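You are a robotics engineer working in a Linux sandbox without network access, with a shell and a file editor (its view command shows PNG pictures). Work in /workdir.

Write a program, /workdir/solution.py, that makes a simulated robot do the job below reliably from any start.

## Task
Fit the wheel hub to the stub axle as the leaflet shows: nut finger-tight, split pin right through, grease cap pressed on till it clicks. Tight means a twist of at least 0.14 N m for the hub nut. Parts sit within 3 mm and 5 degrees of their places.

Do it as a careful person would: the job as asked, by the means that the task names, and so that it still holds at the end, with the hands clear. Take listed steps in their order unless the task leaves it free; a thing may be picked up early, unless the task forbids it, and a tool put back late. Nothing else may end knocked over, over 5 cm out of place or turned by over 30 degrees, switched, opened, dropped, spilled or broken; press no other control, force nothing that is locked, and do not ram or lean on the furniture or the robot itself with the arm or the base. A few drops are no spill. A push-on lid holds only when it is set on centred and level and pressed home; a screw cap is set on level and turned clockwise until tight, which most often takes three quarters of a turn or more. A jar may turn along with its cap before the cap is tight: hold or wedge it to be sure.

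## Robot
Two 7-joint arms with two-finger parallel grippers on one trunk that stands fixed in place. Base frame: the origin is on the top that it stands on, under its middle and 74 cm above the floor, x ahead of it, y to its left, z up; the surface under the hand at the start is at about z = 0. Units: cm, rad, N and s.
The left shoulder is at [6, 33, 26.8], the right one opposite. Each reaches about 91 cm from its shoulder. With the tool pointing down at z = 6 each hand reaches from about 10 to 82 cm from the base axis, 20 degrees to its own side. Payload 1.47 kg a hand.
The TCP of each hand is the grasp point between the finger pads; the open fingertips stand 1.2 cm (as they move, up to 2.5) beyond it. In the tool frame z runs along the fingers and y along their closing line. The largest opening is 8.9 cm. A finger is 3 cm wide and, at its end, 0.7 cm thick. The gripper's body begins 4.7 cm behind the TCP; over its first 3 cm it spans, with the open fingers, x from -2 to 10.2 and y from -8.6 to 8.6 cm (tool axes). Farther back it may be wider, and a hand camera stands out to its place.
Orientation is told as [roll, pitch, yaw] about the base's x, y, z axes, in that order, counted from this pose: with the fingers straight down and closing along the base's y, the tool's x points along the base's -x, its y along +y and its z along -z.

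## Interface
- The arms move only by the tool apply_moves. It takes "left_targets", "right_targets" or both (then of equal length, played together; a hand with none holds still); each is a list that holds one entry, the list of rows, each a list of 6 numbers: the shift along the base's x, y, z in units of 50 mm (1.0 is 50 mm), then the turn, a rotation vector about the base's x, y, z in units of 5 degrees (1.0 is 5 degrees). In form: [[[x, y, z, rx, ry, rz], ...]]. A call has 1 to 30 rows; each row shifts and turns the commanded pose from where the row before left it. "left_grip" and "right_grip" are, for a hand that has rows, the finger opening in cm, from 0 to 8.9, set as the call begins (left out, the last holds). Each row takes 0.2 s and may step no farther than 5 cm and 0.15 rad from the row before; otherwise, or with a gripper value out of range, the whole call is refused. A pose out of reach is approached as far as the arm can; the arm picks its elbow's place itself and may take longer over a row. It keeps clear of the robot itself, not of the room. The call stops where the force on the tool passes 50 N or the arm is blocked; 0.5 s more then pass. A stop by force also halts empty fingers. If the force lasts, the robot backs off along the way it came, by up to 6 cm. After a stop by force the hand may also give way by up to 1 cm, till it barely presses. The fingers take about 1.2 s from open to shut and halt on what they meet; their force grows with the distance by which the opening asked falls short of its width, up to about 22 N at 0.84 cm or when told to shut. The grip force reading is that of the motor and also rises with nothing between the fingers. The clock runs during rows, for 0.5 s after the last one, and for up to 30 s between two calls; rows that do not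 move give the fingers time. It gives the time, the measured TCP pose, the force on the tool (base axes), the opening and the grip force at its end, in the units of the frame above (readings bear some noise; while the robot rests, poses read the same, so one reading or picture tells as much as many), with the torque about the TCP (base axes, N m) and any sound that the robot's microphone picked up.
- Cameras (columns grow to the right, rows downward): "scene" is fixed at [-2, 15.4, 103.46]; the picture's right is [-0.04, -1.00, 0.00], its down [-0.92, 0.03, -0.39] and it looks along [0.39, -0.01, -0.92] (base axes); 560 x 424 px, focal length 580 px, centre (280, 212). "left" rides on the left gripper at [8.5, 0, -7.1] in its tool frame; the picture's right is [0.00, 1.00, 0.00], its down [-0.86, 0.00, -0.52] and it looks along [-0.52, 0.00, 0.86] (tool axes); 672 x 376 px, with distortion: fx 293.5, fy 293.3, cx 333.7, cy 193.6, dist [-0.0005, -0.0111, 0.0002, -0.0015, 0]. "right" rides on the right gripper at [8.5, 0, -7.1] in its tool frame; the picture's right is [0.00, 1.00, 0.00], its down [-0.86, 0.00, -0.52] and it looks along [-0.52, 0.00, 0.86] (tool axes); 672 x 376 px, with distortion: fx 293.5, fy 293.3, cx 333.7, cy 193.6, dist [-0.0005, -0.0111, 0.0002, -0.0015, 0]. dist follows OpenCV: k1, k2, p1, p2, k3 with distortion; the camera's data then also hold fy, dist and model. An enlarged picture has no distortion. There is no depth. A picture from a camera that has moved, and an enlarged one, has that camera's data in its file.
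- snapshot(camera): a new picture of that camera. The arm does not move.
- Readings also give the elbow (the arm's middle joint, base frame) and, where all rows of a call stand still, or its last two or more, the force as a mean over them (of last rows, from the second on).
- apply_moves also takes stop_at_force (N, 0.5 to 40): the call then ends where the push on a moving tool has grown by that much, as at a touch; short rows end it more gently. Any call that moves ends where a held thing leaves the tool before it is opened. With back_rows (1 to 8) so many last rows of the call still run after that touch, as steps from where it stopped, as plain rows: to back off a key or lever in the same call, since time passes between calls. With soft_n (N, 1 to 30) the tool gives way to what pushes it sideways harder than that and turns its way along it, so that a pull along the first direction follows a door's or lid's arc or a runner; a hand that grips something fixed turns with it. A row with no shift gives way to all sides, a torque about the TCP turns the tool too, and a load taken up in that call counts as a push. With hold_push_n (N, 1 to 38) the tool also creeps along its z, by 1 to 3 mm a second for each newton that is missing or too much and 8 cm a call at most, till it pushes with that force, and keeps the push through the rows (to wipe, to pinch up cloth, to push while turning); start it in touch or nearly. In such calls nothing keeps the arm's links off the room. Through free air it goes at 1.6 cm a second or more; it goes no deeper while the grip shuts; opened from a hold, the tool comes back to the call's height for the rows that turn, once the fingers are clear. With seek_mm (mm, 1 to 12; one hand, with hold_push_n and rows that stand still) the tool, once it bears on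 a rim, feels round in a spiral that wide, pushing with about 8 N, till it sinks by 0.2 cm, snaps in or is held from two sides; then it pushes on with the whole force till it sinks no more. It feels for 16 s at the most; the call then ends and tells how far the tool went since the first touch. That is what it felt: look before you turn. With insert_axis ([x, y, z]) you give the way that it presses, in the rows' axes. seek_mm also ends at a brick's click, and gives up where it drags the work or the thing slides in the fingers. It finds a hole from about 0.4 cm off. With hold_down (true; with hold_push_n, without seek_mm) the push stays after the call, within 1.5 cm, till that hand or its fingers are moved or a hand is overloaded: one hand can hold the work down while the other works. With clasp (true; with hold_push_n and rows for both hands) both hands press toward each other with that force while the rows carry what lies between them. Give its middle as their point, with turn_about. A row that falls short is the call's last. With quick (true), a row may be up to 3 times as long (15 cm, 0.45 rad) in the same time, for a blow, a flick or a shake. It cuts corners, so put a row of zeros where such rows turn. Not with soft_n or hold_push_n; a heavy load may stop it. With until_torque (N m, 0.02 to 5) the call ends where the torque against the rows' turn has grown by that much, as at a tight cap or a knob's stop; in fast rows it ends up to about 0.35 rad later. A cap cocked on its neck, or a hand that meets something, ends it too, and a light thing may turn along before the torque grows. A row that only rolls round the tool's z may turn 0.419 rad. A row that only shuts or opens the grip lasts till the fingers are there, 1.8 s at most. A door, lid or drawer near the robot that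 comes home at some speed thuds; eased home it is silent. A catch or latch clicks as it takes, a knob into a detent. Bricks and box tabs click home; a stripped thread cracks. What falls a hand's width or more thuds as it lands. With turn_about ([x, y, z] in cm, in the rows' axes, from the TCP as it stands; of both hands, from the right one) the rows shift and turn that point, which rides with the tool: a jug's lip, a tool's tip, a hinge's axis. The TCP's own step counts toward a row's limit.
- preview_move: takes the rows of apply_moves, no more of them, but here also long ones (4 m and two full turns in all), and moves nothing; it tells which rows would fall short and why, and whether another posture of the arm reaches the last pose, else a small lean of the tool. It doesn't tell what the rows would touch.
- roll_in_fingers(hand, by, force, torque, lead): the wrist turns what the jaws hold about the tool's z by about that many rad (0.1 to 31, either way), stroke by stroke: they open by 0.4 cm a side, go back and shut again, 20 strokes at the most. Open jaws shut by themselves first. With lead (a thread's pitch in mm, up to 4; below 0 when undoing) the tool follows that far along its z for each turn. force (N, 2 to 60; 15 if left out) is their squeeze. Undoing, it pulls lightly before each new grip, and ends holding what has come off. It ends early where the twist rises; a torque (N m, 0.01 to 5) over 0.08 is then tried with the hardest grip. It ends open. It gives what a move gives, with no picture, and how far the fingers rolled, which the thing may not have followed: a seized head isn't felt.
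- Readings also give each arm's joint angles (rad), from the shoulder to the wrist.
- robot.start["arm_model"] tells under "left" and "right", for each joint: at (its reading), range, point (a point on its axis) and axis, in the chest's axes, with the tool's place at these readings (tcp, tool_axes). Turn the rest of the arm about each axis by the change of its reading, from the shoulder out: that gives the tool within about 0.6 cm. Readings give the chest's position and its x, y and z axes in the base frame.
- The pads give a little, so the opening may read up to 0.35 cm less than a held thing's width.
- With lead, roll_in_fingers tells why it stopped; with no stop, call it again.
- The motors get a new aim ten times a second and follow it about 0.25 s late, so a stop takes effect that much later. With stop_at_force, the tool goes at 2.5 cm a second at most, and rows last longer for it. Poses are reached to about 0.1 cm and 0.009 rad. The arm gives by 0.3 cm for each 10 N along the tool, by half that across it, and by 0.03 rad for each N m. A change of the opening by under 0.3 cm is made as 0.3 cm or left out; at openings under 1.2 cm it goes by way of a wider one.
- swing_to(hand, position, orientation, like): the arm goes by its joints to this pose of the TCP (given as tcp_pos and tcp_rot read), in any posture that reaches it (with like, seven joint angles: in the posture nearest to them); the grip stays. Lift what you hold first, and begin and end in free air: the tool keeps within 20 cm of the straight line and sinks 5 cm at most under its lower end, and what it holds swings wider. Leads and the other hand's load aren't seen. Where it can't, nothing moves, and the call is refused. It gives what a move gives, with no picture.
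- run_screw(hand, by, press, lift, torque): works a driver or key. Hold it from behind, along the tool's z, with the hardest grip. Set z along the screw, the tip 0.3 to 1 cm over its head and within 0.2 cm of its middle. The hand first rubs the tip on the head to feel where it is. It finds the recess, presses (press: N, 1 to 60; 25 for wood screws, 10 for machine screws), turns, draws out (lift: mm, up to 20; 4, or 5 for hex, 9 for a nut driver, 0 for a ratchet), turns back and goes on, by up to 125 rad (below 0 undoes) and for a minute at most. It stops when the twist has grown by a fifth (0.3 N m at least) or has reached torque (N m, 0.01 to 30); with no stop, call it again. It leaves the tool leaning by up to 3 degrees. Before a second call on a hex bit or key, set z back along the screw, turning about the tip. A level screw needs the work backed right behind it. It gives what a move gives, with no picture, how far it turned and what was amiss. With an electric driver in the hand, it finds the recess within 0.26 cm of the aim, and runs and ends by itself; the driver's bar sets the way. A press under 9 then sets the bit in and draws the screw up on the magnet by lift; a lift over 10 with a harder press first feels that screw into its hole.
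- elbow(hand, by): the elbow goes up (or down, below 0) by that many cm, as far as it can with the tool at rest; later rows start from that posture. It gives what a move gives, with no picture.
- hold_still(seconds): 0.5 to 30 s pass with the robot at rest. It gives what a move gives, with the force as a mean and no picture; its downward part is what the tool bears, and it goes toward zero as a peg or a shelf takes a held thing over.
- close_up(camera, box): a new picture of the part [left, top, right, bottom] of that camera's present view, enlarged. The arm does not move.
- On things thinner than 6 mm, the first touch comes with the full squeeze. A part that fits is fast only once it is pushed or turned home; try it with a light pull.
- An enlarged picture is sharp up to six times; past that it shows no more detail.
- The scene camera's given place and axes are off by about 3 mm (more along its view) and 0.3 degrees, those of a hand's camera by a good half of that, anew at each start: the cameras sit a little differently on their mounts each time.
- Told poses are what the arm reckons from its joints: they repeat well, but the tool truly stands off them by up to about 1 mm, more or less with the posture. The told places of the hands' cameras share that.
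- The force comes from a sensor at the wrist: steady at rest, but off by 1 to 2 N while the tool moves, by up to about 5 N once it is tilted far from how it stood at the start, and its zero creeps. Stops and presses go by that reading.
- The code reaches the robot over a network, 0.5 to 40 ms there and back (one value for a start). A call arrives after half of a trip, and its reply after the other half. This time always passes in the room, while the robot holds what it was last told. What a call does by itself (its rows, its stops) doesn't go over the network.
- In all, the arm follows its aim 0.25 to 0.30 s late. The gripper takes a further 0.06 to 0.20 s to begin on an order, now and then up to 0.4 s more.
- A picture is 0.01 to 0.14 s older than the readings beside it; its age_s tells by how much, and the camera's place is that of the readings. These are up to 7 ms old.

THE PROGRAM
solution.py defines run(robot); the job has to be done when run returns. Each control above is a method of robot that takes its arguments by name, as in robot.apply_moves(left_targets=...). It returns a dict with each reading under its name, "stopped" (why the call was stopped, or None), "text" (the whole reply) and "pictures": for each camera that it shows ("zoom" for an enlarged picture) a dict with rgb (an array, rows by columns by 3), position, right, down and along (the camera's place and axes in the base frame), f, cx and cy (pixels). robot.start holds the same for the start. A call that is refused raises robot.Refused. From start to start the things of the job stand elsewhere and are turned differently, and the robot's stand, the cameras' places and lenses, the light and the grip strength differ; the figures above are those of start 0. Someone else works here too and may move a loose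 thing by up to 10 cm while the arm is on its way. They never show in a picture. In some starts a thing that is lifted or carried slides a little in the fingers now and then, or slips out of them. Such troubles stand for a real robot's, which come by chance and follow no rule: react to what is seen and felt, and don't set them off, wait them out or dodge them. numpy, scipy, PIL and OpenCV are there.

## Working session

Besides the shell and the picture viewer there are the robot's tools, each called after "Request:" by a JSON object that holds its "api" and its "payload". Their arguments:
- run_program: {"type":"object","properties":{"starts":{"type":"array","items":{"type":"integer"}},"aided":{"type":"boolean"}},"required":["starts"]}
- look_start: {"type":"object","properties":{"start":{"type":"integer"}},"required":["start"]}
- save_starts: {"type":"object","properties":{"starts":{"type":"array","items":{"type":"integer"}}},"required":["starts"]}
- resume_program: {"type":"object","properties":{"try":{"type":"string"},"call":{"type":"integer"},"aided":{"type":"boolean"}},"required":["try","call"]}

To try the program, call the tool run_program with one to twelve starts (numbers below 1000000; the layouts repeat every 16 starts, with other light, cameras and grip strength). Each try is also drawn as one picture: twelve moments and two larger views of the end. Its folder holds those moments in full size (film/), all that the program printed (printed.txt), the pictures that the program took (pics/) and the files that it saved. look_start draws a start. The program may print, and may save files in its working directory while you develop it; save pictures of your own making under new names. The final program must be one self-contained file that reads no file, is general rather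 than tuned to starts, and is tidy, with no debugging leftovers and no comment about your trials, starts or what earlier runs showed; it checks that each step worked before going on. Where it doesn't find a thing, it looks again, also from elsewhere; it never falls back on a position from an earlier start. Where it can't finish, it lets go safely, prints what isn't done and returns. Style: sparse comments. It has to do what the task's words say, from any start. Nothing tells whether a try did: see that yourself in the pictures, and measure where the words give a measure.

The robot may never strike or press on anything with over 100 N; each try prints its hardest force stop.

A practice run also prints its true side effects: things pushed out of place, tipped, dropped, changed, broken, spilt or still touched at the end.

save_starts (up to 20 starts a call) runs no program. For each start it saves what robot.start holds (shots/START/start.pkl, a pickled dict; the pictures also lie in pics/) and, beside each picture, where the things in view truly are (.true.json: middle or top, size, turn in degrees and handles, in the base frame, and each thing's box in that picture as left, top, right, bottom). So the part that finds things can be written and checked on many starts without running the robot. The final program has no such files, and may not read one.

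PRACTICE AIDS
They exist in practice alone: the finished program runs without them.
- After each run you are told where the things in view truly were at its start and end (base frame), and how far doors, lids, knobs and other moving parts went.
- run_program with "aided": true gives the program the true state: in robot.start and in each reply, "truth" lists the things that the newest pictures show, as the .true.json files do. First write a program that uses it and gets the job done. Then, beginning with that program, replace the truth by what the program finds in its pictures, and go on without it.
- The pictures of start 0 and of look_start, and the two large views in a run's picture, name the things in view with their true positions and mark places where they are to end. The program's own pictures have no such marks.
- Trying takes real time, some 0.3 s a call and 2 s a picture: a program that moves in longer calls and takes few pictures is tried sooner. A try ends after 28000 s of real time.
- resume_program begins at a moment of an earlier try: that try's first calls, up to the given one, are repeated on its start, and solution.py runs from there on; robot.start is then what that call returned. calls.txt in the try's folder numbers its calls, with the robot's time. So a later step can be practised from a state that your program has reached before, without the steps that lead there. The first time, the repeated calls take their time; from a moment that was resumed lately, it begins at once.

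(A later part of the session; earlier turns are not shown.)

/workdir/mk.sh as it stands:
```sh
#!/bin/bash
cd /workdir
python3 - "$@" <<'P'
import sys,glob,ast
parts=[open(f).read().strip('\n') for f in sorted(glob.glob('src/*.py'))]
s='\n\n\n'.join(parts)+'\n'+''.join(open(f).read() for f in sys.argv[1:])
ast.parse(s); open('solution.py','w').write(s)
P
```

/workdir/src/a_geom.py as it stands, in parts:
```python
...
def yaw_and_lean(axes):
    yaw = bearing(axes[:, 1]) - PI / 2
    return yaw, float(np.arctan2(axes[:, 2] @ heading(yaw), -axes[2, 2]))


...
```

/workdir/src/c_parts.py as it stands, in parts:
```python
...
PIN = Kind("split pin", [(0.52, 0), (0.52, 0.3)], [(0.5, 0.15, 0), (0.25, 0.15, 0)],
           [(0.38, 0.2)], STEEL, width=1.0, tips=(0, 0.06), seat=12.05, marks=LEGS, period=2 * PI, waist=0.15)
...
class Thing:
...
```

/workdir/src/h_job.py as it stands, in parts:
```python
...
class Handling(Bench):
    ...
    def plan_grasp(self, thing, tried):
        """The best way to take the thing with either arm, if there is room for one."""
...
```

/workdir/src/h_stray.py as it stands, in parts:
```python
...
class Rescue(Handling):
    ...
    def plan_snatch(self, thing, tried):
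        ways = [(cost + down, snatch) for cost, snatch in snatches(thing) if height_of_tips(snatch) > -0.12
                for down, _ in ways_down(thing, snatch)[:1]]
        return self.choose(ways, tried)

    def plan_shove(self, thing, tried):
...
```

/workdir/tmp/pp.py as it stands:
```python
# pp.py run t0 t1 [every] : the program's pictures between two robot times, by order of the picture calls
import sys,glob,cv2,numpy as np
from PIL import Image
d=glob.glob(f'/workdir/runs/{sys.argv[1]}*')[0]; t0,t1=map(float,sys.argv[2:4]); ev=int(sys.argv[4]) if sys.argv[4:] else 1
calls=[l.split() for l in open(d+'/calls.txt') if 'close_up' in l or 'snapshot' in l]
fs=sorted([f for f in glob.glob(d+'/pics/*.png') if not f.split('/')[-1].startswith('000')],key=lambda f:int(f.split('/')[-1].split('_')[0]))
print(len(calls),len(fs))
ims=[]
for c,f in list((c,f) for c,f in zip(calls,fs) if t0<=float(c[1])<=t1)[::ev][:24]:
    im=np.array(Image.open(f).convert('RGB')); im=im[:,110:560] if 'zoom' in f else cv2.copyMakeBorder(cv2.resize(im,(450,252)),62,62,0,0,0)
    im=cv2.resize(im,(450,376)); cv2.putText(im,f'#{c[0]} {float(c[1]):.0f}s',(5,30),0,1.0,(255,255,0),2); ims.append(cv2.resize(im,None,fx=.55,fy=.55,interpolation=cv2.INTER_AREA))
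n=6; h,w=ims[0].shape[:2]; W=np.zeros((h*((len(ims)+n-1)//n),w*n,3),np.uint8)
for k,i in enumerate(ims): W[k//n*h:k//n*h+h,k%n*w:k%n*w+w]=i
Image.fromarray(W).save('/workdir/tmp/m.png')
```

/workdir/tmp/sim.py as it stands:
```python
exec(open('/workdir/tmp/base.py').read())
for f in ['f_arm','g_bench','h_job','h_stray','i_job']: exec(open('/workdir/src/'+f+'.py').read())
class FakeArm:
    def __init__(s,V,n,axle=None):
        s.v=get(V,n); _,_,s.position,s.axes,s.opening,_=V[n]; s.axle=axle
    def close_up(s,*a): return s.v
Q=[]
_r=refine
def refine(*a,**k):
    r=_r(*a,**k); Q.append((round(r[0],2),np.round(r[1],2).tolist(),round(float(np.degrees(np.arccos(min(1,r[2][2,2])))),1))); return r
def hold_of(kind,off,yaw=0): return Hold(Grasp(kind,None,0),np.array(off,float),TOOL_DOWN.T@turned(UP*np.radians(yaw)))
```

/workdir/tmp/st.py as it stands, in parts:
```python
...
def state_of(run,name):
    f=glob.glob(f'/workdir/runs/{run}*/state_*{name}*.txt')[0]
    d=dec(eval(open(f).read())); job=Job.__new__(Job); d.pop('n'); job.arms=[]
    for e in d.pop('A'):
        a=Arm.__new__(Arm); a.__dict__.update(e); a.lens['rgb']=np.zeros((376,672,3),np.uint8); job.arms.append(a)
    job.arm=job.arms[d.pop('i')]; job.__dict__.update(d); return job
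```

```bash
cd /workdir && grep -n "snapshot" runs/054_start115/calls.txt | tr '\n' ';' | cut -c1-1500; python3 tmp/pp.py 054_start115 2150 2400 1
```

```text
3:3 5.2 s snapshot;4:4 5.2 s snapshot;37:37 53.3 s snapshot;48:48 64.3 s snapshot;53:53 70.9 s snapshot;62:62 79.8 s snapshot;67:67 92.9 s snapshot;71:71 98.2 s snapshot;77:77 105.5 s snapshot;80:80 110.2 s snapshot;84:84 121.7 s snapshot;88:88 126.7 s snapshot;93:93 132.4 s snapshot;98:98 138.4 s snapshot;384:384 674.4 s snapshot;417:417 734.9 s snapshot;449:449 790.4 s snapshot;487:487 868.9 s snapshot;515:515 941.9 s snapshot;538:538 983.1 s snapshot;562:562 1041.7 s snapshot;588:588 1113.4 s snapshot;614:614 1173.0 s snapshot;642:642 1245.7 s snapshot;668:668 1304.2 s snapshot;705:705 1386.8 s snapshot;747:747 1465.0 s snapshot;782:782 1545.2 s snapshot;810:810 1602.5 s snapshot;836:836 1668.8 s snapshot;869:869 1750.6 s snapshot;1115:1115 2122.2 s snapshot;1140:1140 2166.5 s snapshot;1181:1181 2250.0 s snapshot;1198:1198 2277.8 s snapshot;1223:1223 2334.6 s snapshot;
240 240
```

View /workdir/tmp/m.png

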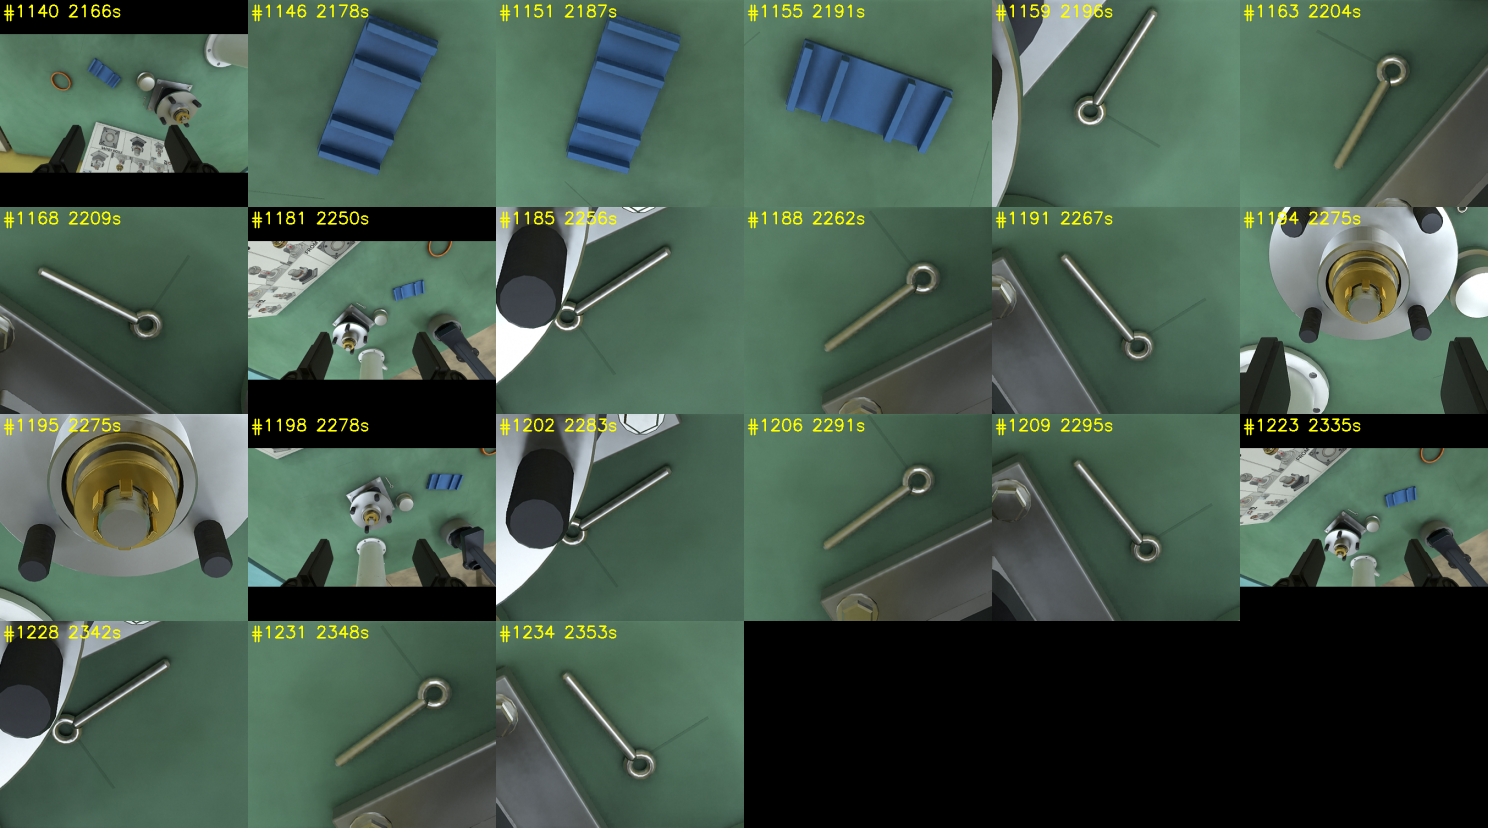

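View /workdir/runs/054_start115/film.png

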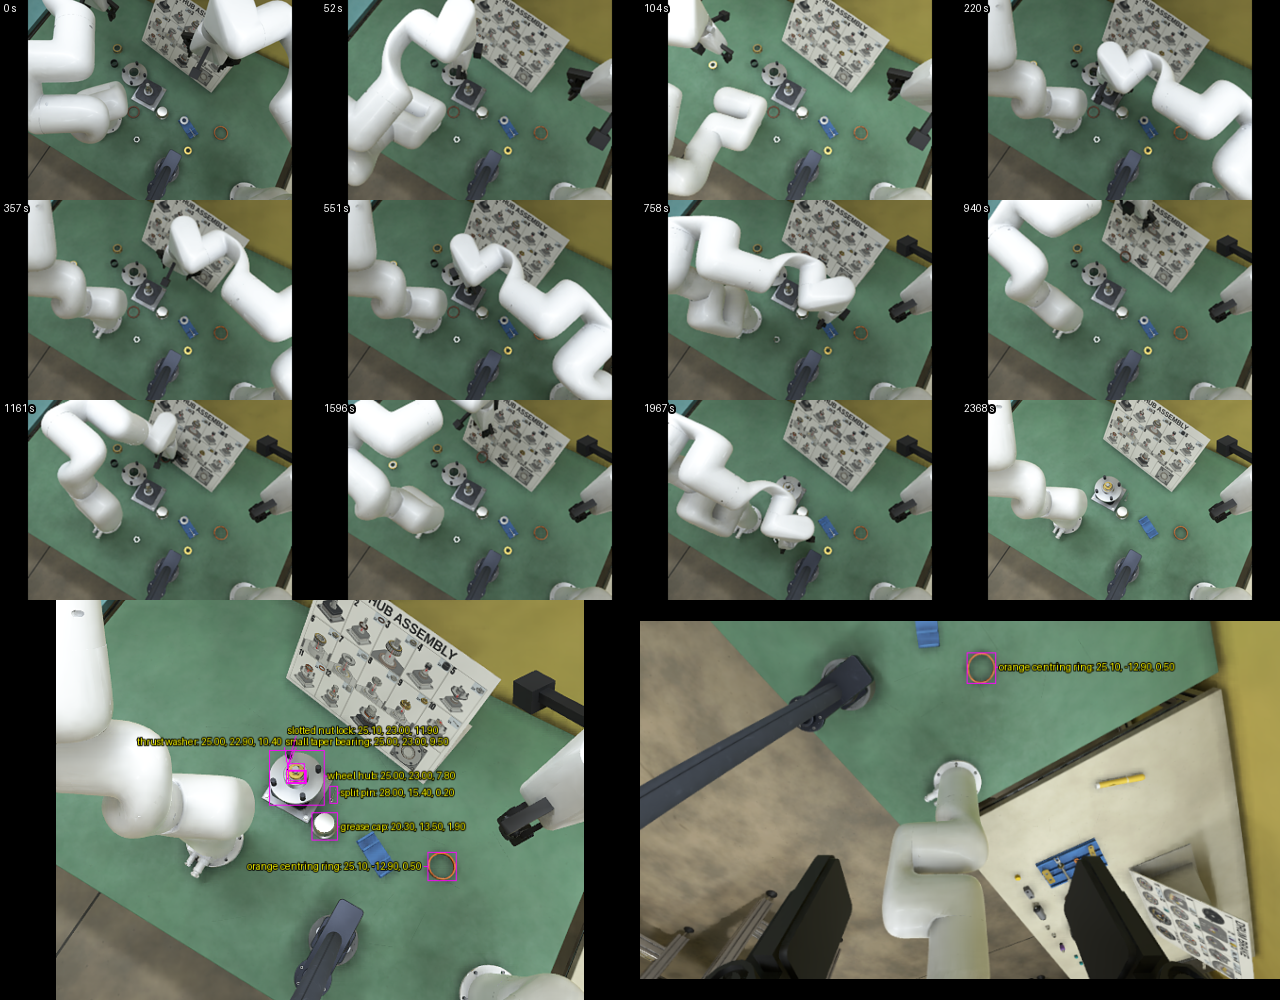

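```bash
cd /workdir && cat tmp/st.py; ls runs | tail -30; python3 tmp/pp.py 054_start115 140 800 3
```

```text
exec(open('/workdir/tmp/sim.py').read())
_src=open('/workdir/dev/log.py').read()
exec(_src[_src.index('def dec('):_src.index('def dump(')])
def state_of(run,name):
    f=glob.glob(f'/workdir/runs/{run}*/state_*{name}*.txt')[0]
    d=dec(eval(open(f).read())); job=Job.__new__(Job); d.pop('n'); job.arms=[]
    for e in d.pop('A'):
        a=Arm.__new__(Arm); a.__dict__.update(e); a.lens['rgb']=np.zeros((376,672,3),np.uint8); job.arms.append(a)
    job.arm=job.arms[d.pop('i')]; job.__dict__.update(d); return job
052_start99
053_start100
053_start101
053_start102
053_start103
053_start104
053_start105
053_start106
053_start107
053_start108
053_start109
053_start110
053_start111
054_start112
054_start113
054_start114
054_start115
054_start116
054_start117
054_start118
054_start119
054_start120
054_start121
054_start122
054_start123
055_start112
055_start113
055_start115
055_start116
056_start113
240 240
```

View /workdir/tmp/m.png

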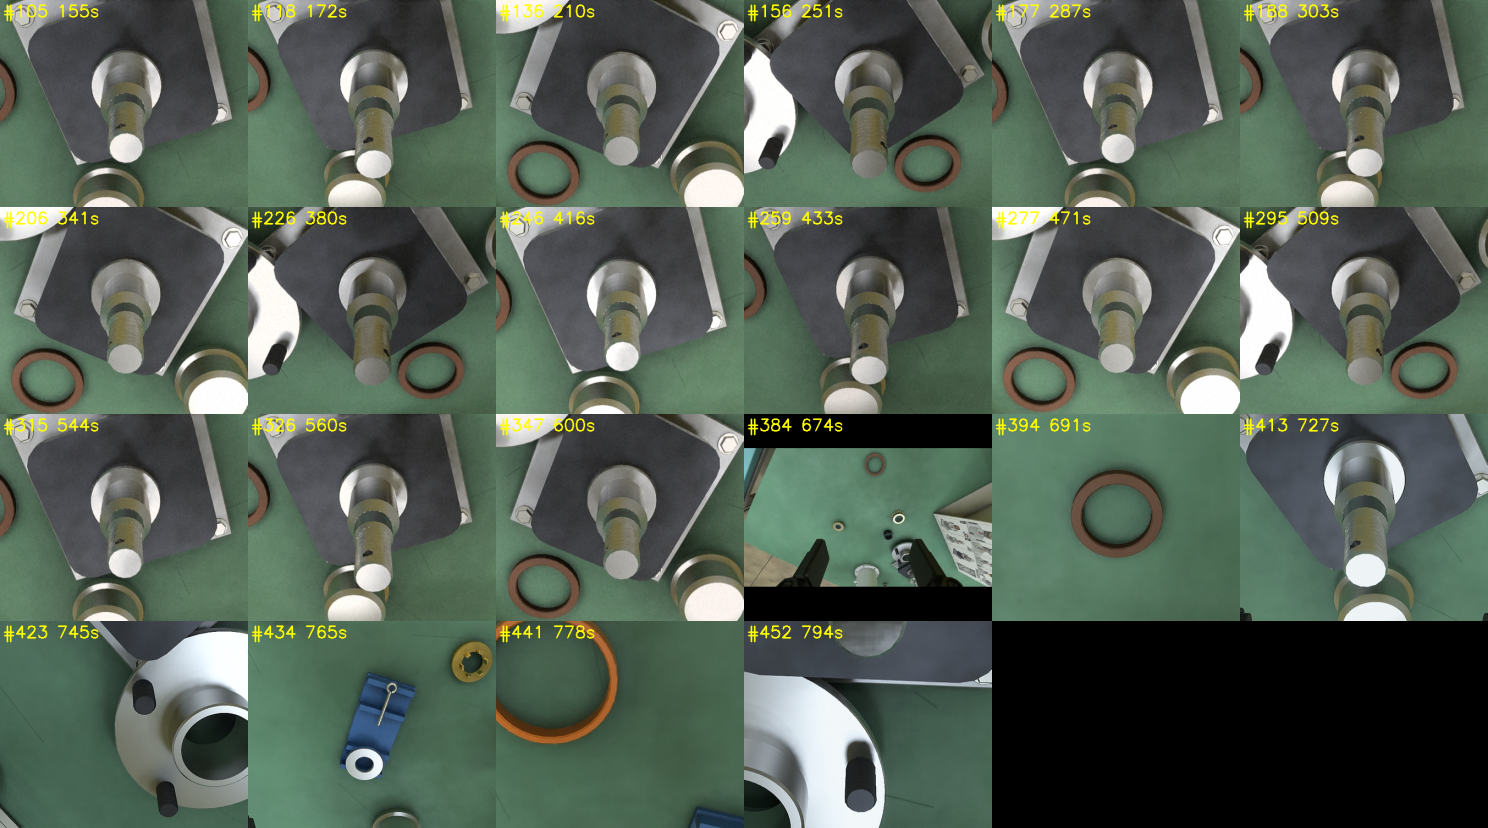

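```bash
cd /workdir && sed -n 98,180p runs/054_start115/calls.txt | tr '\n' ';'; echo; dev/lg 055_start115 0 330 200 | head -70
```

```text
98 138.4 s snapshot;99 140.9 s apply_moves;100 143.8 s apply_moves;101 145.6 s swing_to;102 151.3 s apply_moves;103 153.0 s swing_to;104 154.7 s apply_moves;105 154.7 s close_up;106 161.2 s apply_moves;107 162.2 s apply_moves;108 162.2 s close_up;109 163.2 s apply_moves;110 165.5 s apply_moves;111 166.5 s swing_to;112 167.2 s apply_moves;113 167.9 s apply_moves;114 168.0 s close_up;115 170.6 s apply_moves;116 171.6 s apply_moves;117 172.4 s apply_moves;118 172.5 s close_up;119 178.9 s apply_moves;120 179.9 s apply_moves;121 184.4 s apply_moves;122 185.2 s swing_to;123 187.1 s apply_moves;124 187.8 s apply_moves;125 188.6 s apply_moves;126 193.1 s apply_moves;127 193.8 s swing_to;128 198.4 s apply_moves;129 199.1 s apply_moves;130 199.1 s close_up;131 205.7 s apply_moves;132 206.7 s apply_moves;133 206.7 s close_up;134 207.7 s apply_moves;135 210.0 s apply_moves;136 210.0 s close_up;137 212.7 s apply_moves;138 213.6 s apply_moves;139 213.7 s close_up;140 220.3 s apply_moves;141 221.9 s apply_moves;142 226.4 s apply_moves;143 227.6 s swing_to;144 229.5 s apply_moves;145 230.2 s apply_moves;146 231.1 s apply_moves;147 235.7 s apply_moves;148 236.4 s swing_to;149 240.9 s apply_moves;150 241.6 s apply_moves;151 242.4 s apply_moves;152 242.4 s close_up;153 248.9 s apply_moves;154 249.9 s apply_moves;155 250.6 s apply_moves;156 250.6 s close_up;157 251.6 s apply_moves;158 253.9 s apply_moves;159 254.7 s apply_moves;160 255.4 s apply_moves;161 255.4 s close_up;162 258.1 s apply_moves;163 259.0 s apply_moves;164 259.7 s apply_moves;165 259.8 s close_up;166 266.4 s apply_moves;167 267.5 s apply_moves;168 272.0 s apply_moves;169 272.8 s swing_to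;170 274.7 s apply_moves;171 275.5 s apply_moves;172 276.2 s apply_moves;173 280.7 s apply_moves;174 281.5 s swing_to;175 286.0 s apply_moves;176 286.7 s apply_moves;177 286.8 s close_up;178 293.3 s apply_moves;179 294.2 s apply_moves;180 294.3 s close_up;
 44.7 #33 [25.03,22.95,15.49] F [-0.1,0.0,0.6] ['st 9: touch']
 48.2 calibrate left [25.03 22.95 0.04] 89.9 [-0.11 -0.14 -0.12 -0.27 -0.32 -0.09]
 53.9 note #40<grease seal [14.56 24.77 0.02] -0.0 q0.95>
 53.9 note #41<hub nut [4.77 17.21 0.01] 52.1 q0.91>
 53.9 note #42<grease cap [20.32 13.48 0.01] -0.0 q0.69>
 53.9 note #43<thrust washer [21.98 3.37 1.3] -0.0 q0.78>
 53.9 note #44<nut lock [11.44 -4.08 0.] 31.4 q0.54>
 53.9 note #45<centring ring [25.09 -13.03 0.01] -0.0 q0.75>
 53.9 look_round #46 missing ['large bearing','bearing spacer','wheel hub','small bearing','split pin']
 64.7 note #50<thrust washer [21.96 3.4 1.3] -0.0 q0.77>
 64.7 look_round #51 missing ['large bearing','bearing spacer','wheel hub','small bearing','split pin']
 71.1 note #56<wheel hub [29.59 33.09 0.03] 60.1 q0.63>
 71.1 note #57<bearing spacer [30.13 44.69 0.01] -0.0 q0.88>
 71.1 note #58<large bearing [37.57 47.79 0.01] -0.0 q0.86>
 71.1 note #59<small bearing [19.9 61.1 -0.] 0.0 q0.87>
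 71.1 look_round #59 missing ['split pin']
 78.9 look_round #64 missing ['split pin']
 93.5 look_round #70 missing ['split pin']
 99.3 note #76<thrust washer [21.95 3.49 1.3] -0.0 q0.69>
 99.3 note #76<split pin [18.23 -3.47 1.3] 60.0 q0.51>
 99.3 look_round #76 missing []
 99.3 state grease seal #76
 99.3 plan_grasp -> <left turn 140 lean 0.3 shift -0.8> 
 115.0 approach -> <grease seal [14.54 24.71 0.09] 0.0 q0.98> <left turn 140 lean 0.3 shift -0.8> #80 TRUE [14.5,24.8,0.4] z[0.0,0.7] yaw -71.0 tilt 0
 118.8 #83 [14.22,24.83,2.22] F [-0.1,-0.5,0.6] ['st 15: touch']
 126.6 pick -> <hold [0.88 -0. 2.77] pitch -17.0 yaw -0.1> p[16.04 23.29 9.85] F[-0.2 -0.6 -0.4] Mz-0.05 o4.08 g2.4
 143.2 #93 [33.98,60.01,2.87] F [-0.4,-0.6,-0.2] ['st 7: touch']
 149.0 set_down #95 at [33.98 60. 2.91] [-190. 17.19]
 149.0 carry_to_open -> [34. 60. 0.36] #95
 171.8 fit_stray -> <grease seal [34.02 60.01 0.11] -47.5 q0.86 t1> #110 n3 at [34.1 60.12 1.] span 3.5
 171.8 track_down -> <grease seal [34.02 60.01 0.11] -47.5 q0.86 t1> #110 TRUE [33.9,60.0,0.4] z[0.0,0.7] yaw -42.0 tilt 0
 171.8 plan_grasp -> <left turn 225 lean 0 shift 0> 
 171.8 plan_grasp -> <left turn 225 lean 0 shift 0> 
 179.6 approach -> <grease seal [34.02 60.02 0.09] -0.0 q0.96> <left turn 225 lean 0 shift 0> #114 TRUE [33.9,60.0,0.4] z[0.0,0.7] yaw -42.0 tilt 0
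 183.9 #118 [34.02,59.99,1.92] F [-0.3,-0.5,0.7] ['st 15: touch']
 191.7 pick -> <hold [0.01 -0. 2.56] pitch 0.1 yaw -0.3> p[34.02 59.97 9.94] F[-0.5 -0.2 -0.4] Mz-0.01 o4.08 g2.3
 199.4 measure_hold -> <hold [0.03 -0.01 2.56] pitch 0.1 yaw -0.3> #128 A0.66[25.03 22.96 13.88]t0 B0.67[25.07 22.93 13.94]t1 o4.08 g2.6 was [0.01 -0. 2.56] TRUE [25.0,23.0,14.2] z[13.8,14.6] yaw -117
 207.6 lower foot [-0.01 -0.09 6.06] p[25. 22.88 8.66] F[-0.6 -0.4 -0.1] Mz0.0 o5.6 g27.7
 210.6 axle_in -> [25.04 22.95 0.04] from [25.03 22.95 0.04]
 210.6 on_axle -> <grease seal [25.07 22.94 4.31] 0.0 q0.63> True #135 A0.73[25.07 22.94 4.39]t1 B0.77[25.07 22.94 4.42]t2 TRUE [25.0,23.0,4.6] z[4.2,4.9] yaw -115.0 tilt 0
 210.6 fit ======== grease seal #135
 210.6 state large bearing #135
 210.6 plan_grasp -> <left WALL turn 150 lean -0.65 shift 1> 
 219.1 approach -> <large bearing [37.45 47.81 0.06] -0.0 q0.80> <left WALL turn 150 lean -0.65 shift 1> #139 TRUE [37.4,47.8,0.8] z[0.0,1.5] yaw 4.0 tilt 0
 227.5 pick -> <hold [-1.71 -1.89 3.27] pitch 37.2 yaw -0.2> p[32.94 49.7 9.37] F[-0.6 -0.8 -0.9] Mz0.1 o0.76 g28.3
 234.1 measure_hold -> <hold [-1.95 -1.88 3.22] pitch 38.4 yaw -0.0> #149 A0.16[25. 22.79 13.92]t1 B0.49[25.12 23.14 13.8]t1 o0.76 g27.9 was [-1.71 -1.89 3.27] TRUE [25.1,23.2,14.5] z[13.7,15.4] yaw -
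 238.1 lower foot [-0. 0.03 12.06] p[23.78 23.84 16.03] F[-0.9 -0.8 -0.4] Mz0.03 o0.76 g28.2
 244.2 axle_in -> [25.03 22.97 0.04] from [25.03 22.95 0.04]
 244.2 on_axle -> <large bearing [25.04 22.95 7.87] -1.1 q0.81 t16> False #159 A0.81[25.04 22.95 7.87]t16 B0.79[25.07 22.96 7.89]t17 TRUE [24.8,22.9,8.5] z[7.0,10.0] yaw -51.0 tilt 16
 255.8 press_down #165
 257.2 axle_in -> [25.04 22.96 0.04] from [25.03 22.95 0.04]
 257.2 on_axle -> <large bearing [25.05 22.94 5.07] 0.0 q0.63> True #167 A0.53[24.91 23.02 5.2]t6 B0.63[25.05 22.94 5.07]t0 TRUE [25.0,23.0,5.8] z[5.0,6.5] yaw -48.0 tilt 0
 257.2 fit ======== large bearing #167
 257.2 state bearing spacer #167
 257.2 plan_grasp -> <left turn 225 lean 0 shift 0> 
 263.3 approach -> <bearing spacer [30.07 44.75 0.06] -0.0 q0.96> <left turn 225 lean 0 shift 0> #171 TRUE [30.0,44.7,1.1] z[0.0,2.3] yaw 105.0 tilt 0
 271.6 pick -> <hold [-0.04 -0. 2.93] pitch 0.2 yaw 0.1> p[30.04 44.74 10.11] F[-0.1 -0.1 -0.8] Mz0.0 o3.44 g27.9
 276.5 measure_hold -> <hold [0.01 0.01 2.98] pitch 0.1 yaw 0.1> #180 A0.81[25.05 22.9 13.79]t0 B0.81[25.02 22.92 13.76]t0 o3.44 g28.0 was [-0.04 -0. 2.93] TRUE [25.0,23.0,14.9] z[13.7,16.0] yaw 34.0 
 278.1 #183 [25.09,22.91,9.54] F [-0.6,-0.4,0.4] ['st 26: touch']
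 284.1 lower foot [0.07 -0.06 6.52] p[25.09 22.91 9.54] F[-0.6 -0.4 0.4] Mz0.01 o3.44 g28.1
 286.9 axle_in -> [25.03 22.95 0.04] from [25.03 22.95 0.04]
 286.9 on_axle -> <bearing spacer [25.05 22.95 6.56] 0.0 q0.84> True #186 A0.35[25.04 22.97 6.8]t20 B0.84[25.05 22.95 6.56]t0 TRUE [25.0,23.0,7.6] z[6.5,8.8] yaw 34.0 tilt 0
 286.9 fit ======== bearing spacer #186
 286.9 state wheel hub #186
 286.9 plan_grasp -> <left turn 180 lean 0 shift 0> 
 291.8 approach -> <wheel hub [29.59 33.23 0.08] 62.4 q0.63> <left turn 180 lean 0 shift 0> #189 TRUE [29.5,33.2,2.7] z[0.0,5.4] yaw -29.0 tilt 0
 300.9 pick -> <hold [0.01 0. 5.68] pitch -0.1 yaw 180.0> p[29.59 33.26 12.69] F[-0.5 -0.2 -9.2] Mz-0.01 o5.21 g27.1
 306.1 measure_hold -> <hold [0.05 0.01 5.73] pitch -0.4 yaw 176.9> #199 A0.66[25.03 22.89 13.84]t0 B0.66[25.02 22.89 13.81]t0 o5.21 g27.7 was [0.01 0. 5.68] TRUE [24.9,22.9,16.5] z[13.8,19.2] yaw -91
 307.0 measure_hold -> <hold [0.05 0.01 5.75] pitch -0.5 yaw 176.9> #201 A0.67[25. 22.91 13.83]t0 B0.67[25. 22.91 13.83]t0 o5.21 g27.8 was [0.05 0.01 5.73] TRUE [24.9,23.0,16.5] z[13.8,19.2] yaw -88.0
 315.9 #206 [25.03,23.03,10.89] F [0.5,-1.0,-8.7] ['st 1: touch']
```

```bash
cd /workdir && python3 tmp/pp.py 054_start115 640 1060 2
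```

```text
240 240
```

View /workdir/tmp/m.png

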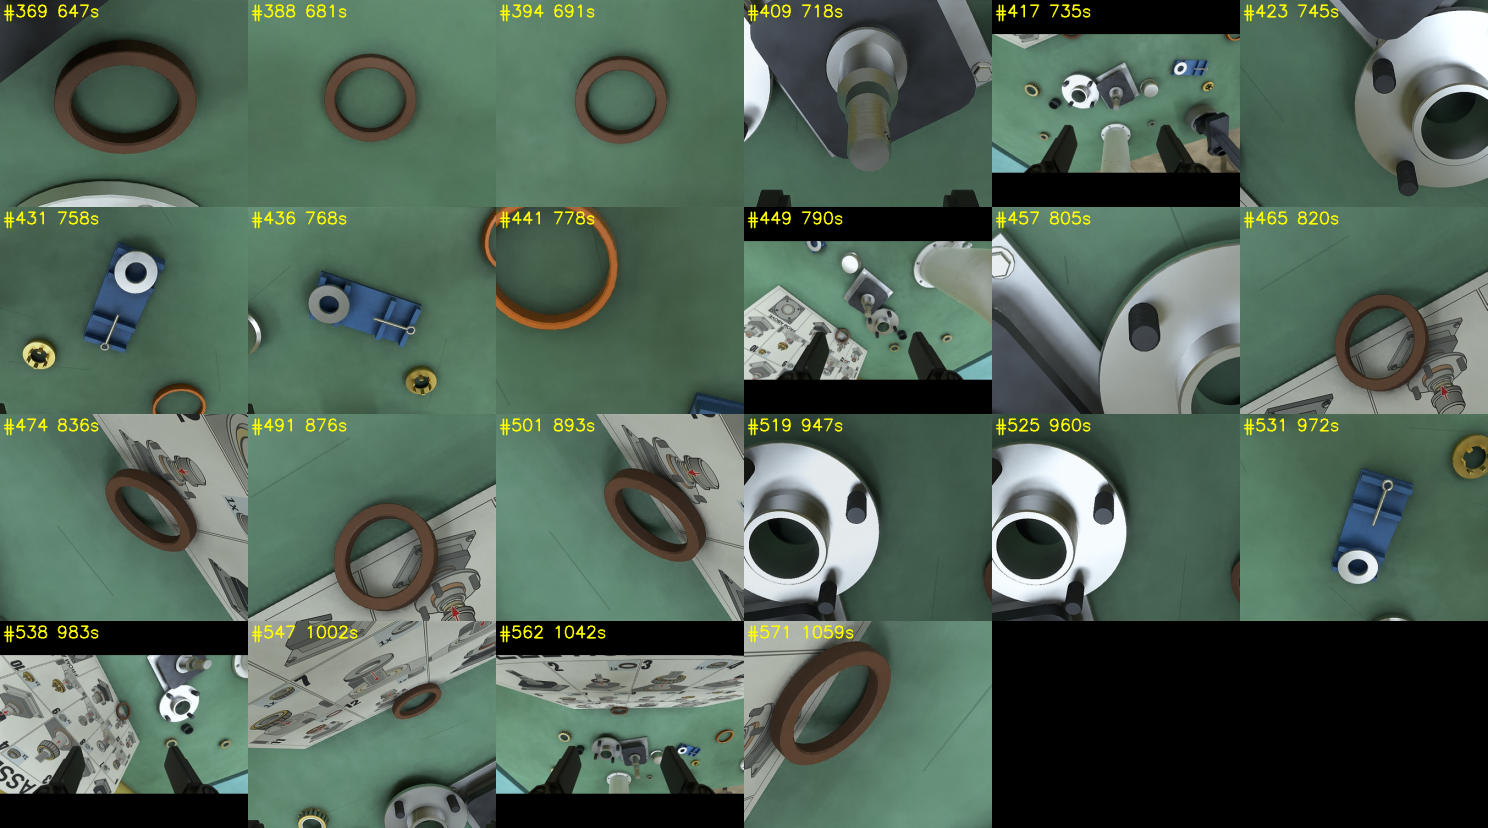

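```bash
cd /workdir && for f in runs/05[0-35]*/log.txt runs/04[6-9]*/log.txt; do t=$(grep -m1 "state grease seal" $f | awk '{print $1}'); c=$(awk '/state grease seal/{exit} /calibrate/{n++} END{print n}' $f); p=$(awk '/state grease seal/{exit} /missing \[.split pin.\]/{n++} END{print n+0}' $f); echo "$(echo $f | cut -d/ -f2) t=$t cal=$c pinonly=$p"; done | awk '{printf "%s  |  ", $0; if (NR%3==0) print ""}'
```

```text
050_start84 t= cal= pinonly=0  |  051_start84 t= cal= pinonly=0  |  052_start68 t=75.6 cal=1 pinonly=0  |  
052_start74 t=77.7 cal=1 pinonly=0  |  052_start91 t=82.5 cal=1 pinonly=0  |  052_start92 t=74.5 cal=1 pinonly=0  |  
052_start93 t=71.2 cal=1 pinonly=0  |  052_start94 t=119.4 cal=1 pinonly=0  |  052_start95 t=71.3 cal=1 pinonly=0  |  
052_start96 t=69.3 cal=1 pinonly=0  |  052_start97 t=69.4 cal=1 pinonly=0  |  052_start99 t=73.1 cal=1 pinonly=0  |  
053_start100 t=72.7 cal=1 pinonly=0  |  053_start101 t=65.4 cal=1 pinonly=0  |  053_start102 t=67.8 cal=1 pinonly=0  |  
053_start103 t=67.8 cal=1 pinonly=0  |  053_start104 t=69.7 cal=1 pinonly=0  |  053_start105 t=68.2 cal=1 pinonly=0  |  
053_start106 t=91.0 cal=1 pinonly=0  |  053_start107 t=86.3 cal=1 pinonly=0  |  053_start108 t=66.7 cal=1 pinonly=0  |  
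053_start109 t=63.8 cal=1 pinonly=0  |  053_start110 t=69.4 cal=1 pinonly=0  |  053_start111 t=72.0 cal=1 pinonly=0  |  
055_start112 t=65.9 cal=1 pinonly=0  |  055_start113 t=66.8 cal=1 pinonly=0  |  055_start115 t=99.3 cal=1 pinonly=3  |  
055_start116 t=73.4 cal=1 pinonly=0  |  046_start75 t=86.2 cal=1 pinonly=0  |  046_start76 t=71.0 cal=1 pinonly=0  |  
046_start77 t=66.2 cal=1 pinonly=0  |  046_start78 t=72.5 cal=1 pinonly=0  |  046_start79 t=75.1 cal=1 pinonly=0  |  
046_start80 t=68.2 cal=1 pinonly=0  |  046_start81 t=69.9 cal=1 pinonly=0  |  046_start82 t=86.1 cal=1 pinonly=0  |  
047_start75 t=92.9 cal=1 pinonly=0  |  047_start76 t=74.2 cal=1 pinonly=0  |  047_start77 t=68.3 cal=1 pinonly=0  |  
047_start78 t=70.0 cal=1 pinonly=0  |  047_start80 t=71.5 cal=1 pinonly=0  |  047_start81 t=73.1 cal=1 pinonly=0  |  
048_start80 t= cal= pinonly=0  |  049_start83 t=72.0 cal=1 pinonly=0  |  049_start84 t=74.1 cal=1 pinonly=0  |  
049_start85 t=69.1 cal=1 pinonly=0  |  049_start86 t=70.6 cal=1 pinonly=0  |  049_start87 t=74.3 cal=1 pinonly=0  |  
049_start88 t=72.0 cal=1 pinonly=0  |  049_start89 t=67.9 cal=1 pinonly=0  |  049_start90 t=86.9 cal=1 pinonly=0  |  
```

```bash
cd /workdir && cat tmp/sim.py; cat > tmp/t5.py <<'E'
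exec(open('/workdir/tmp/st.py').read())
np.set_printoptions(precision=2,suppress=True)
job=state_of('055_start115','splitpin')
print(job.axle,np.degrees(job.hole),[ (k.name,t.foot) for k,t in job.loose.items()],job.arm.side)
del job.loose[PIN]
pin=Thing(PIN,np.array([26.5,15.2,0.0]),np.radians(8),0.8)
print(job.plan_grasp(pin,[]))
tried=[]
for k in range(5):
    s=job.plan_snatch(pin,tried); print('snatch',s and (s.arm.side,s.position,np.degrees(yaw_and_lean(s.axes))))
    s=job.plan_shove(pin,tried); print('shove',s and (s.arm.side,s.position,np.degrees(yaw_and_lean(s.axes)),s.stroke))
    if s: tried.append(s)
E
./mk.sh; python3 tmp/t5.py
```

```text
exec(open('/workdir/tmp/base.py').read())
for f in ['f_arm','g_bench','h_job','h_stray','i_job']: exec(open('/workdir/src/'+f+'.py').read())
class FakeArm:
    def __init__(s,V,n,axle=None):
        s.v=get(V,n); _,_,s.position,s.axes,s.opening,_=V[n]; s.axle=axle
    def close_up(s,*a): return s.v
Q=[]
_r=refine
def refine(*a,**k):
    r=_r(*a,**k); Q.append((round(r[0],2),np.round(r[1],2).tolist(),round(float(np.degrees(np.arccos(min(1,r[2][2,2])))),1))); return r
def hold_of(kind,off,yaw=0): return Hold(Grasp(kind,None,0),np.array(off,float),TOOL_DOWN.T@turned(UP*np.radians(yaw)))
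[25.03 22.95  0.  ] 89.92406274020615 [('grease cap', array([20.32, 13.48,  0.01])), ('centring ring', array([ 25.09, -13.03,   0.01])), ('split pin', array([18.23, -3.47,  1.3 ]))] left
None
snatch ('left', array([27.72, 15.45,  3.22]), array([-187.  ,   34.38]))
shove ('left', array([24.97, 15.76,  2.95]), array([75.  , 28.65]), array([ 5.31, -1.42,  0.  ]))
snatch ('left', array([27.72, 15.45,  3.22]), array([-187.  ,   34.38]))
shove ('left', array([24.97, 15.76,  2.95]), array([-105.  ,  -28.65]), array([ 5.31, -1.42,  0.  ]))
snatch ('left', array([27.72, 15.45,  3.22]), array([-187.  ,   34.38]))
shove ('left', array([28.03, 16.33,  2.95]), array([-90.  , -28.65]), array([-0. , -5.5,  0. ]))
snatch ('left', array([27.72, 15.45,  3.22]), array([-187.  ,   34.38]))
shove ('left', array([28.03, 16.33,  2.95]), array([90.  , 28.65]), array([-0. , -5.5,  0. ]))
snatch ('left', array([27.72, 15.45,  3.22]), array([-187.  ,   34.38]))
shove ('left', array([26.2 , 16.4 ,  2.95]), array([-225.  ,   28.65]), array([ 3.89, -3.89,  0.  ]))
```

```bash
cd /workdir && cat dev/hack_drop.py; cat dev/rs; cat dev/go_on.py; sed -n 1,108p src/e_room.py
```

```text
_bring=Job.bring; DONE=set(); RNG=[]
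def bring(s,hold,place,yaws):
    kind,arm=hold.kind,s.arm
    if not RNG: RNG.append(np.random.default_rng(int(abs(arm.axle[0])*1e5)%100000))
    rng=RNG[0]; first=kind not in DONE; DONE.add(kind)
    if first and rng.random()<{SEAL:0,LARGE:.1,SPACER:.05,HUB:0,NUT:.1,PIN:.6,WASHER:.5}.get(kind,.3):
        yaw=min(yaws,key=lambda y:yaws[y]+s.awkwardness(*hold.tool_pose(place(y),y)))
        _,way=s.plan_way(*hold.tool_pose(place(yaw),yaw),np.vstack([hand_points([arm.opening]),s.load]),s.obstacles(arm))
        u=rng.random(); g=min(8.9,kind.width+1.0)
        with suppress(Dropped):
            if u<(0.4 if kind in(PIN,WASHER) else 0.15): phase='lift'; arm.shift(0.5*UP,grip=g)
            elif u<(0.6 if kind in(PIN,WASHER) else 0.3): phase='rise'; arm.move(at_height(arm.aim,way[0][0][2]),grip=g)
            else:
                arm.move(at_height(arm.aim,way[0][0][2])); k=int(rng.integers(0,max(1,len(way)-3))); phase=f'way {k}/{len(way)}'
                if k: arm.follow(way[1:k+1])
                arm.follow(way[k+1:k+4],grip=g)
        L('HACK DROP',kind.name,phase); raise Dropped('hack '+kind.name)
    return _bring(s,hold,place,yaws)
Job.bring=bring
#!/bin/bash
# rs RUN statename driver.py : builds a resume program; prints the call to resume at
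cd /workdir; f=$(ls runs/$1*/state_*$2*.txt | head -1)
python3 - "$f" <<'P'
import sys,re
t=open(sys.argv[1]).read(); open('/workdir/tmp/state.py','w').write('\nSTATE='+repr(t)+'\n'); print(sys.argv[1],'call',re.search(r"\('n', (\d+)\)",t).group(1))
P
./mk.sh dev/log.py tmp/state.py ${3:-dev/go_on.py}


def run(robot):
    job = restore(robot, STATE)
    try:
        for kind in list(job.to_fit): job.fit(kind)
    except Trouble as trouble: print('Stopped', trouble)
    job.park()


# ---------------------------------------------------------------- what is in the way

@dataclass
class Solid:
    """A convex body: all that lies behind its planes."""
    normals: np.ndarray
    offsets: np.ndarray

    def distance(self, points):
        return (points @ self.normals.T - self.offsets).max(-1)

    def entries(self, origins, rays, margin):
        """After how many of its lengths each ray comes within the margin of the body; infinite where it misses."""
        slopes = rays @ self.normals.T
        lengths = (self.offsets + margin - origins @ self.normals.T) / np.where(slopes == 0, 1e-9, slopes)
        entries = np.where(slopes < 0, lengths, 0).max(1)
        return np.where(entries < np.where(slopes < 0, np.inf, lengths).min(1), entries, np.inf)

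    def hides(self, origin, points):
        return self.entries(origin, points - origin, 0) < 0.995


def upright(centre, reaches, top, bottom=-1.0, yaw=0.0):
    """An upright prism whose sides, evenly turned, lie that far from the centre."""
    sides = np.array([heading(yaw + 2 * PI * k / len(reaches)) for k in range(len(reaches))])
    return Solid(np.vstack([sides, UP, -UP]), np.r_[sides @ centre + reaches, top, -bottom])


def column(centre, radius, top, bottom=-1.0):
    return upright(centre, [radius] * 12, top, bottom)


def convex(points):
    planes = ConvexHull(points).equations
    return Solid(planes[:, :3], -planes[:, 3])


def solids_of(thing):
    foot, top = thing.foot, thing.foot[2] + thing.kind.height
    if thing.kind is not HUB:
        return [column(thing.middle, thing.radius, top)]
    studs = [column(foot + STUD_CIRCLE * heading(thing.yaw + k * PI / 4), 0.75, top, foot[2] + 3) for k in (1, 3, 5, 7)]
    return [column(foot, 2.7, top), column(foot, HUB.radius, foot[2] + 3.15, min(foot[2] + 2.5, 4.3)), *studs]


def leaflet_solid(middle, facing):
    ahead, across = heading(facing), heading(facing + PI / 2)
    slope = np.arctan2(LEAFLET_HALF_DEPTH, LEAFLET_HEIGHT)
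    faces = [side * ahead * np.cos(slope) + UP * np.sin(slope) for side in (1, -1)]
    normals = np.array(faces + [across, -across, UP, -UP])
    reaches = [LEAFLET_HALF_DEPTH * np.cos(slope)] * 2 + [LEAFLET_HALF_WIDTH] * 2 + [LEAFLET_HEIGHT, -1.0]
    return Solid(normals, normals @ middle + reaches + 1.2)


CAMERA_MAST = column(np.zeros(3), 2.5, 110)
MAST_FITTINGS = [column(np.zeros(3), 5.0, 6), upright(np.zeros(3), [7.3, 4.5, 11, 4.5], 13, 9)]


def block(xs, ys, zs):
    return np.stack(np.meshgrid(xs, ys, zs), -1).reshape(-1, 3)


HAND_BODY = np.vstack([block(np.linspace(-2.1, 2.1, 4), np.linspace(-5, 5, 9), [-4.6]),
                       block(np.linspace(-3.3, 3.3, 4), np.linspace(-5.2, 5.2, 7), [-8, -11.5, -15]),
                       block([-5.8, 5.5], [-1.7, 0, 1.7], [-8, -12]),
                       block([7.3, 9.2, 11], np.linspace(-3, 3, 5), [-6.5, -9.8]),
                       block([-5, 0, 5], [-5, 0, 5], [-17, -21])])
FINGER_THICKNESS = [(0.0, 0.7), (0.8, 0.7), (1.3, 1.4), (2.6, 1.7), (4.0, 2.0)]


def hand_points(openings):
    """Points on the hand, in its own frame, with the fingers at each of the openings."""
    points = [HAND_BODY]
    for opening in openings:
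        for above, thickness in FINGER_THICKNESS:
            across = opening / 2 + np.linspace(0, thickness, 3)
            points.append(block(np.linspace(-1.5, 1.5, 5), np.r_[across, -across], [tip_reach(opening) - above]))
        root, knuckle = (opening / 2 + 2, tip_reach(opening) - 4), (5.7 + 0.35 * opening, -3.3 - 0.37 * opening)
        points += [block([-0.8, 0.8], [-y, y], [z]) for y, z in np.linspace(root, knuckle, 5)[1:]]
    return np.vstack(points)


def clearance(points, solids):
    return min((solid.distance(points).min() for solid in solids), default=np.inf)


def unexplained(view, solids):
    """Patches on the bench that none of the solids accounts for, each as its middle and its size in cm."""
    odd = ~view.bare[::2, ::2]
    rows, columns = np.nonzero(odd)
    rays = view.rays(2 * np.c_[columns, rows])
    odd[rows, columns] = np.isinf([solid.entries(view.place, rays, 0.4) for solid in solids]).all(0)
    labels, count = ndimage.label(ndimage.binary_dilation(odd), np.ones((3, 3)))
    patches = []
    for label in range(1, count + 1):
        patch = labels == label
        pixels = 2.0 * np.argwhere(patch & odd)[:, ::-1]
        if len(pixels) < 5 or not view.holds(pixels, 3).all():
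            continue
        places = view.onto(pixels, 1.0)
        middle = (places.min(0) + places.max(0)) / 2
        size = np.linalg.norm(places - middle, axis=1).max()
        around = view.bare[::2, ::2][ndimage.binary_dilation(patch, iterations=2) & ~patch]
        if 0.5 < size < 16 and view.scale(middle) > 3.5 and around.mean() > 0.25:
            patches.append((middle, size))
    return patches
```

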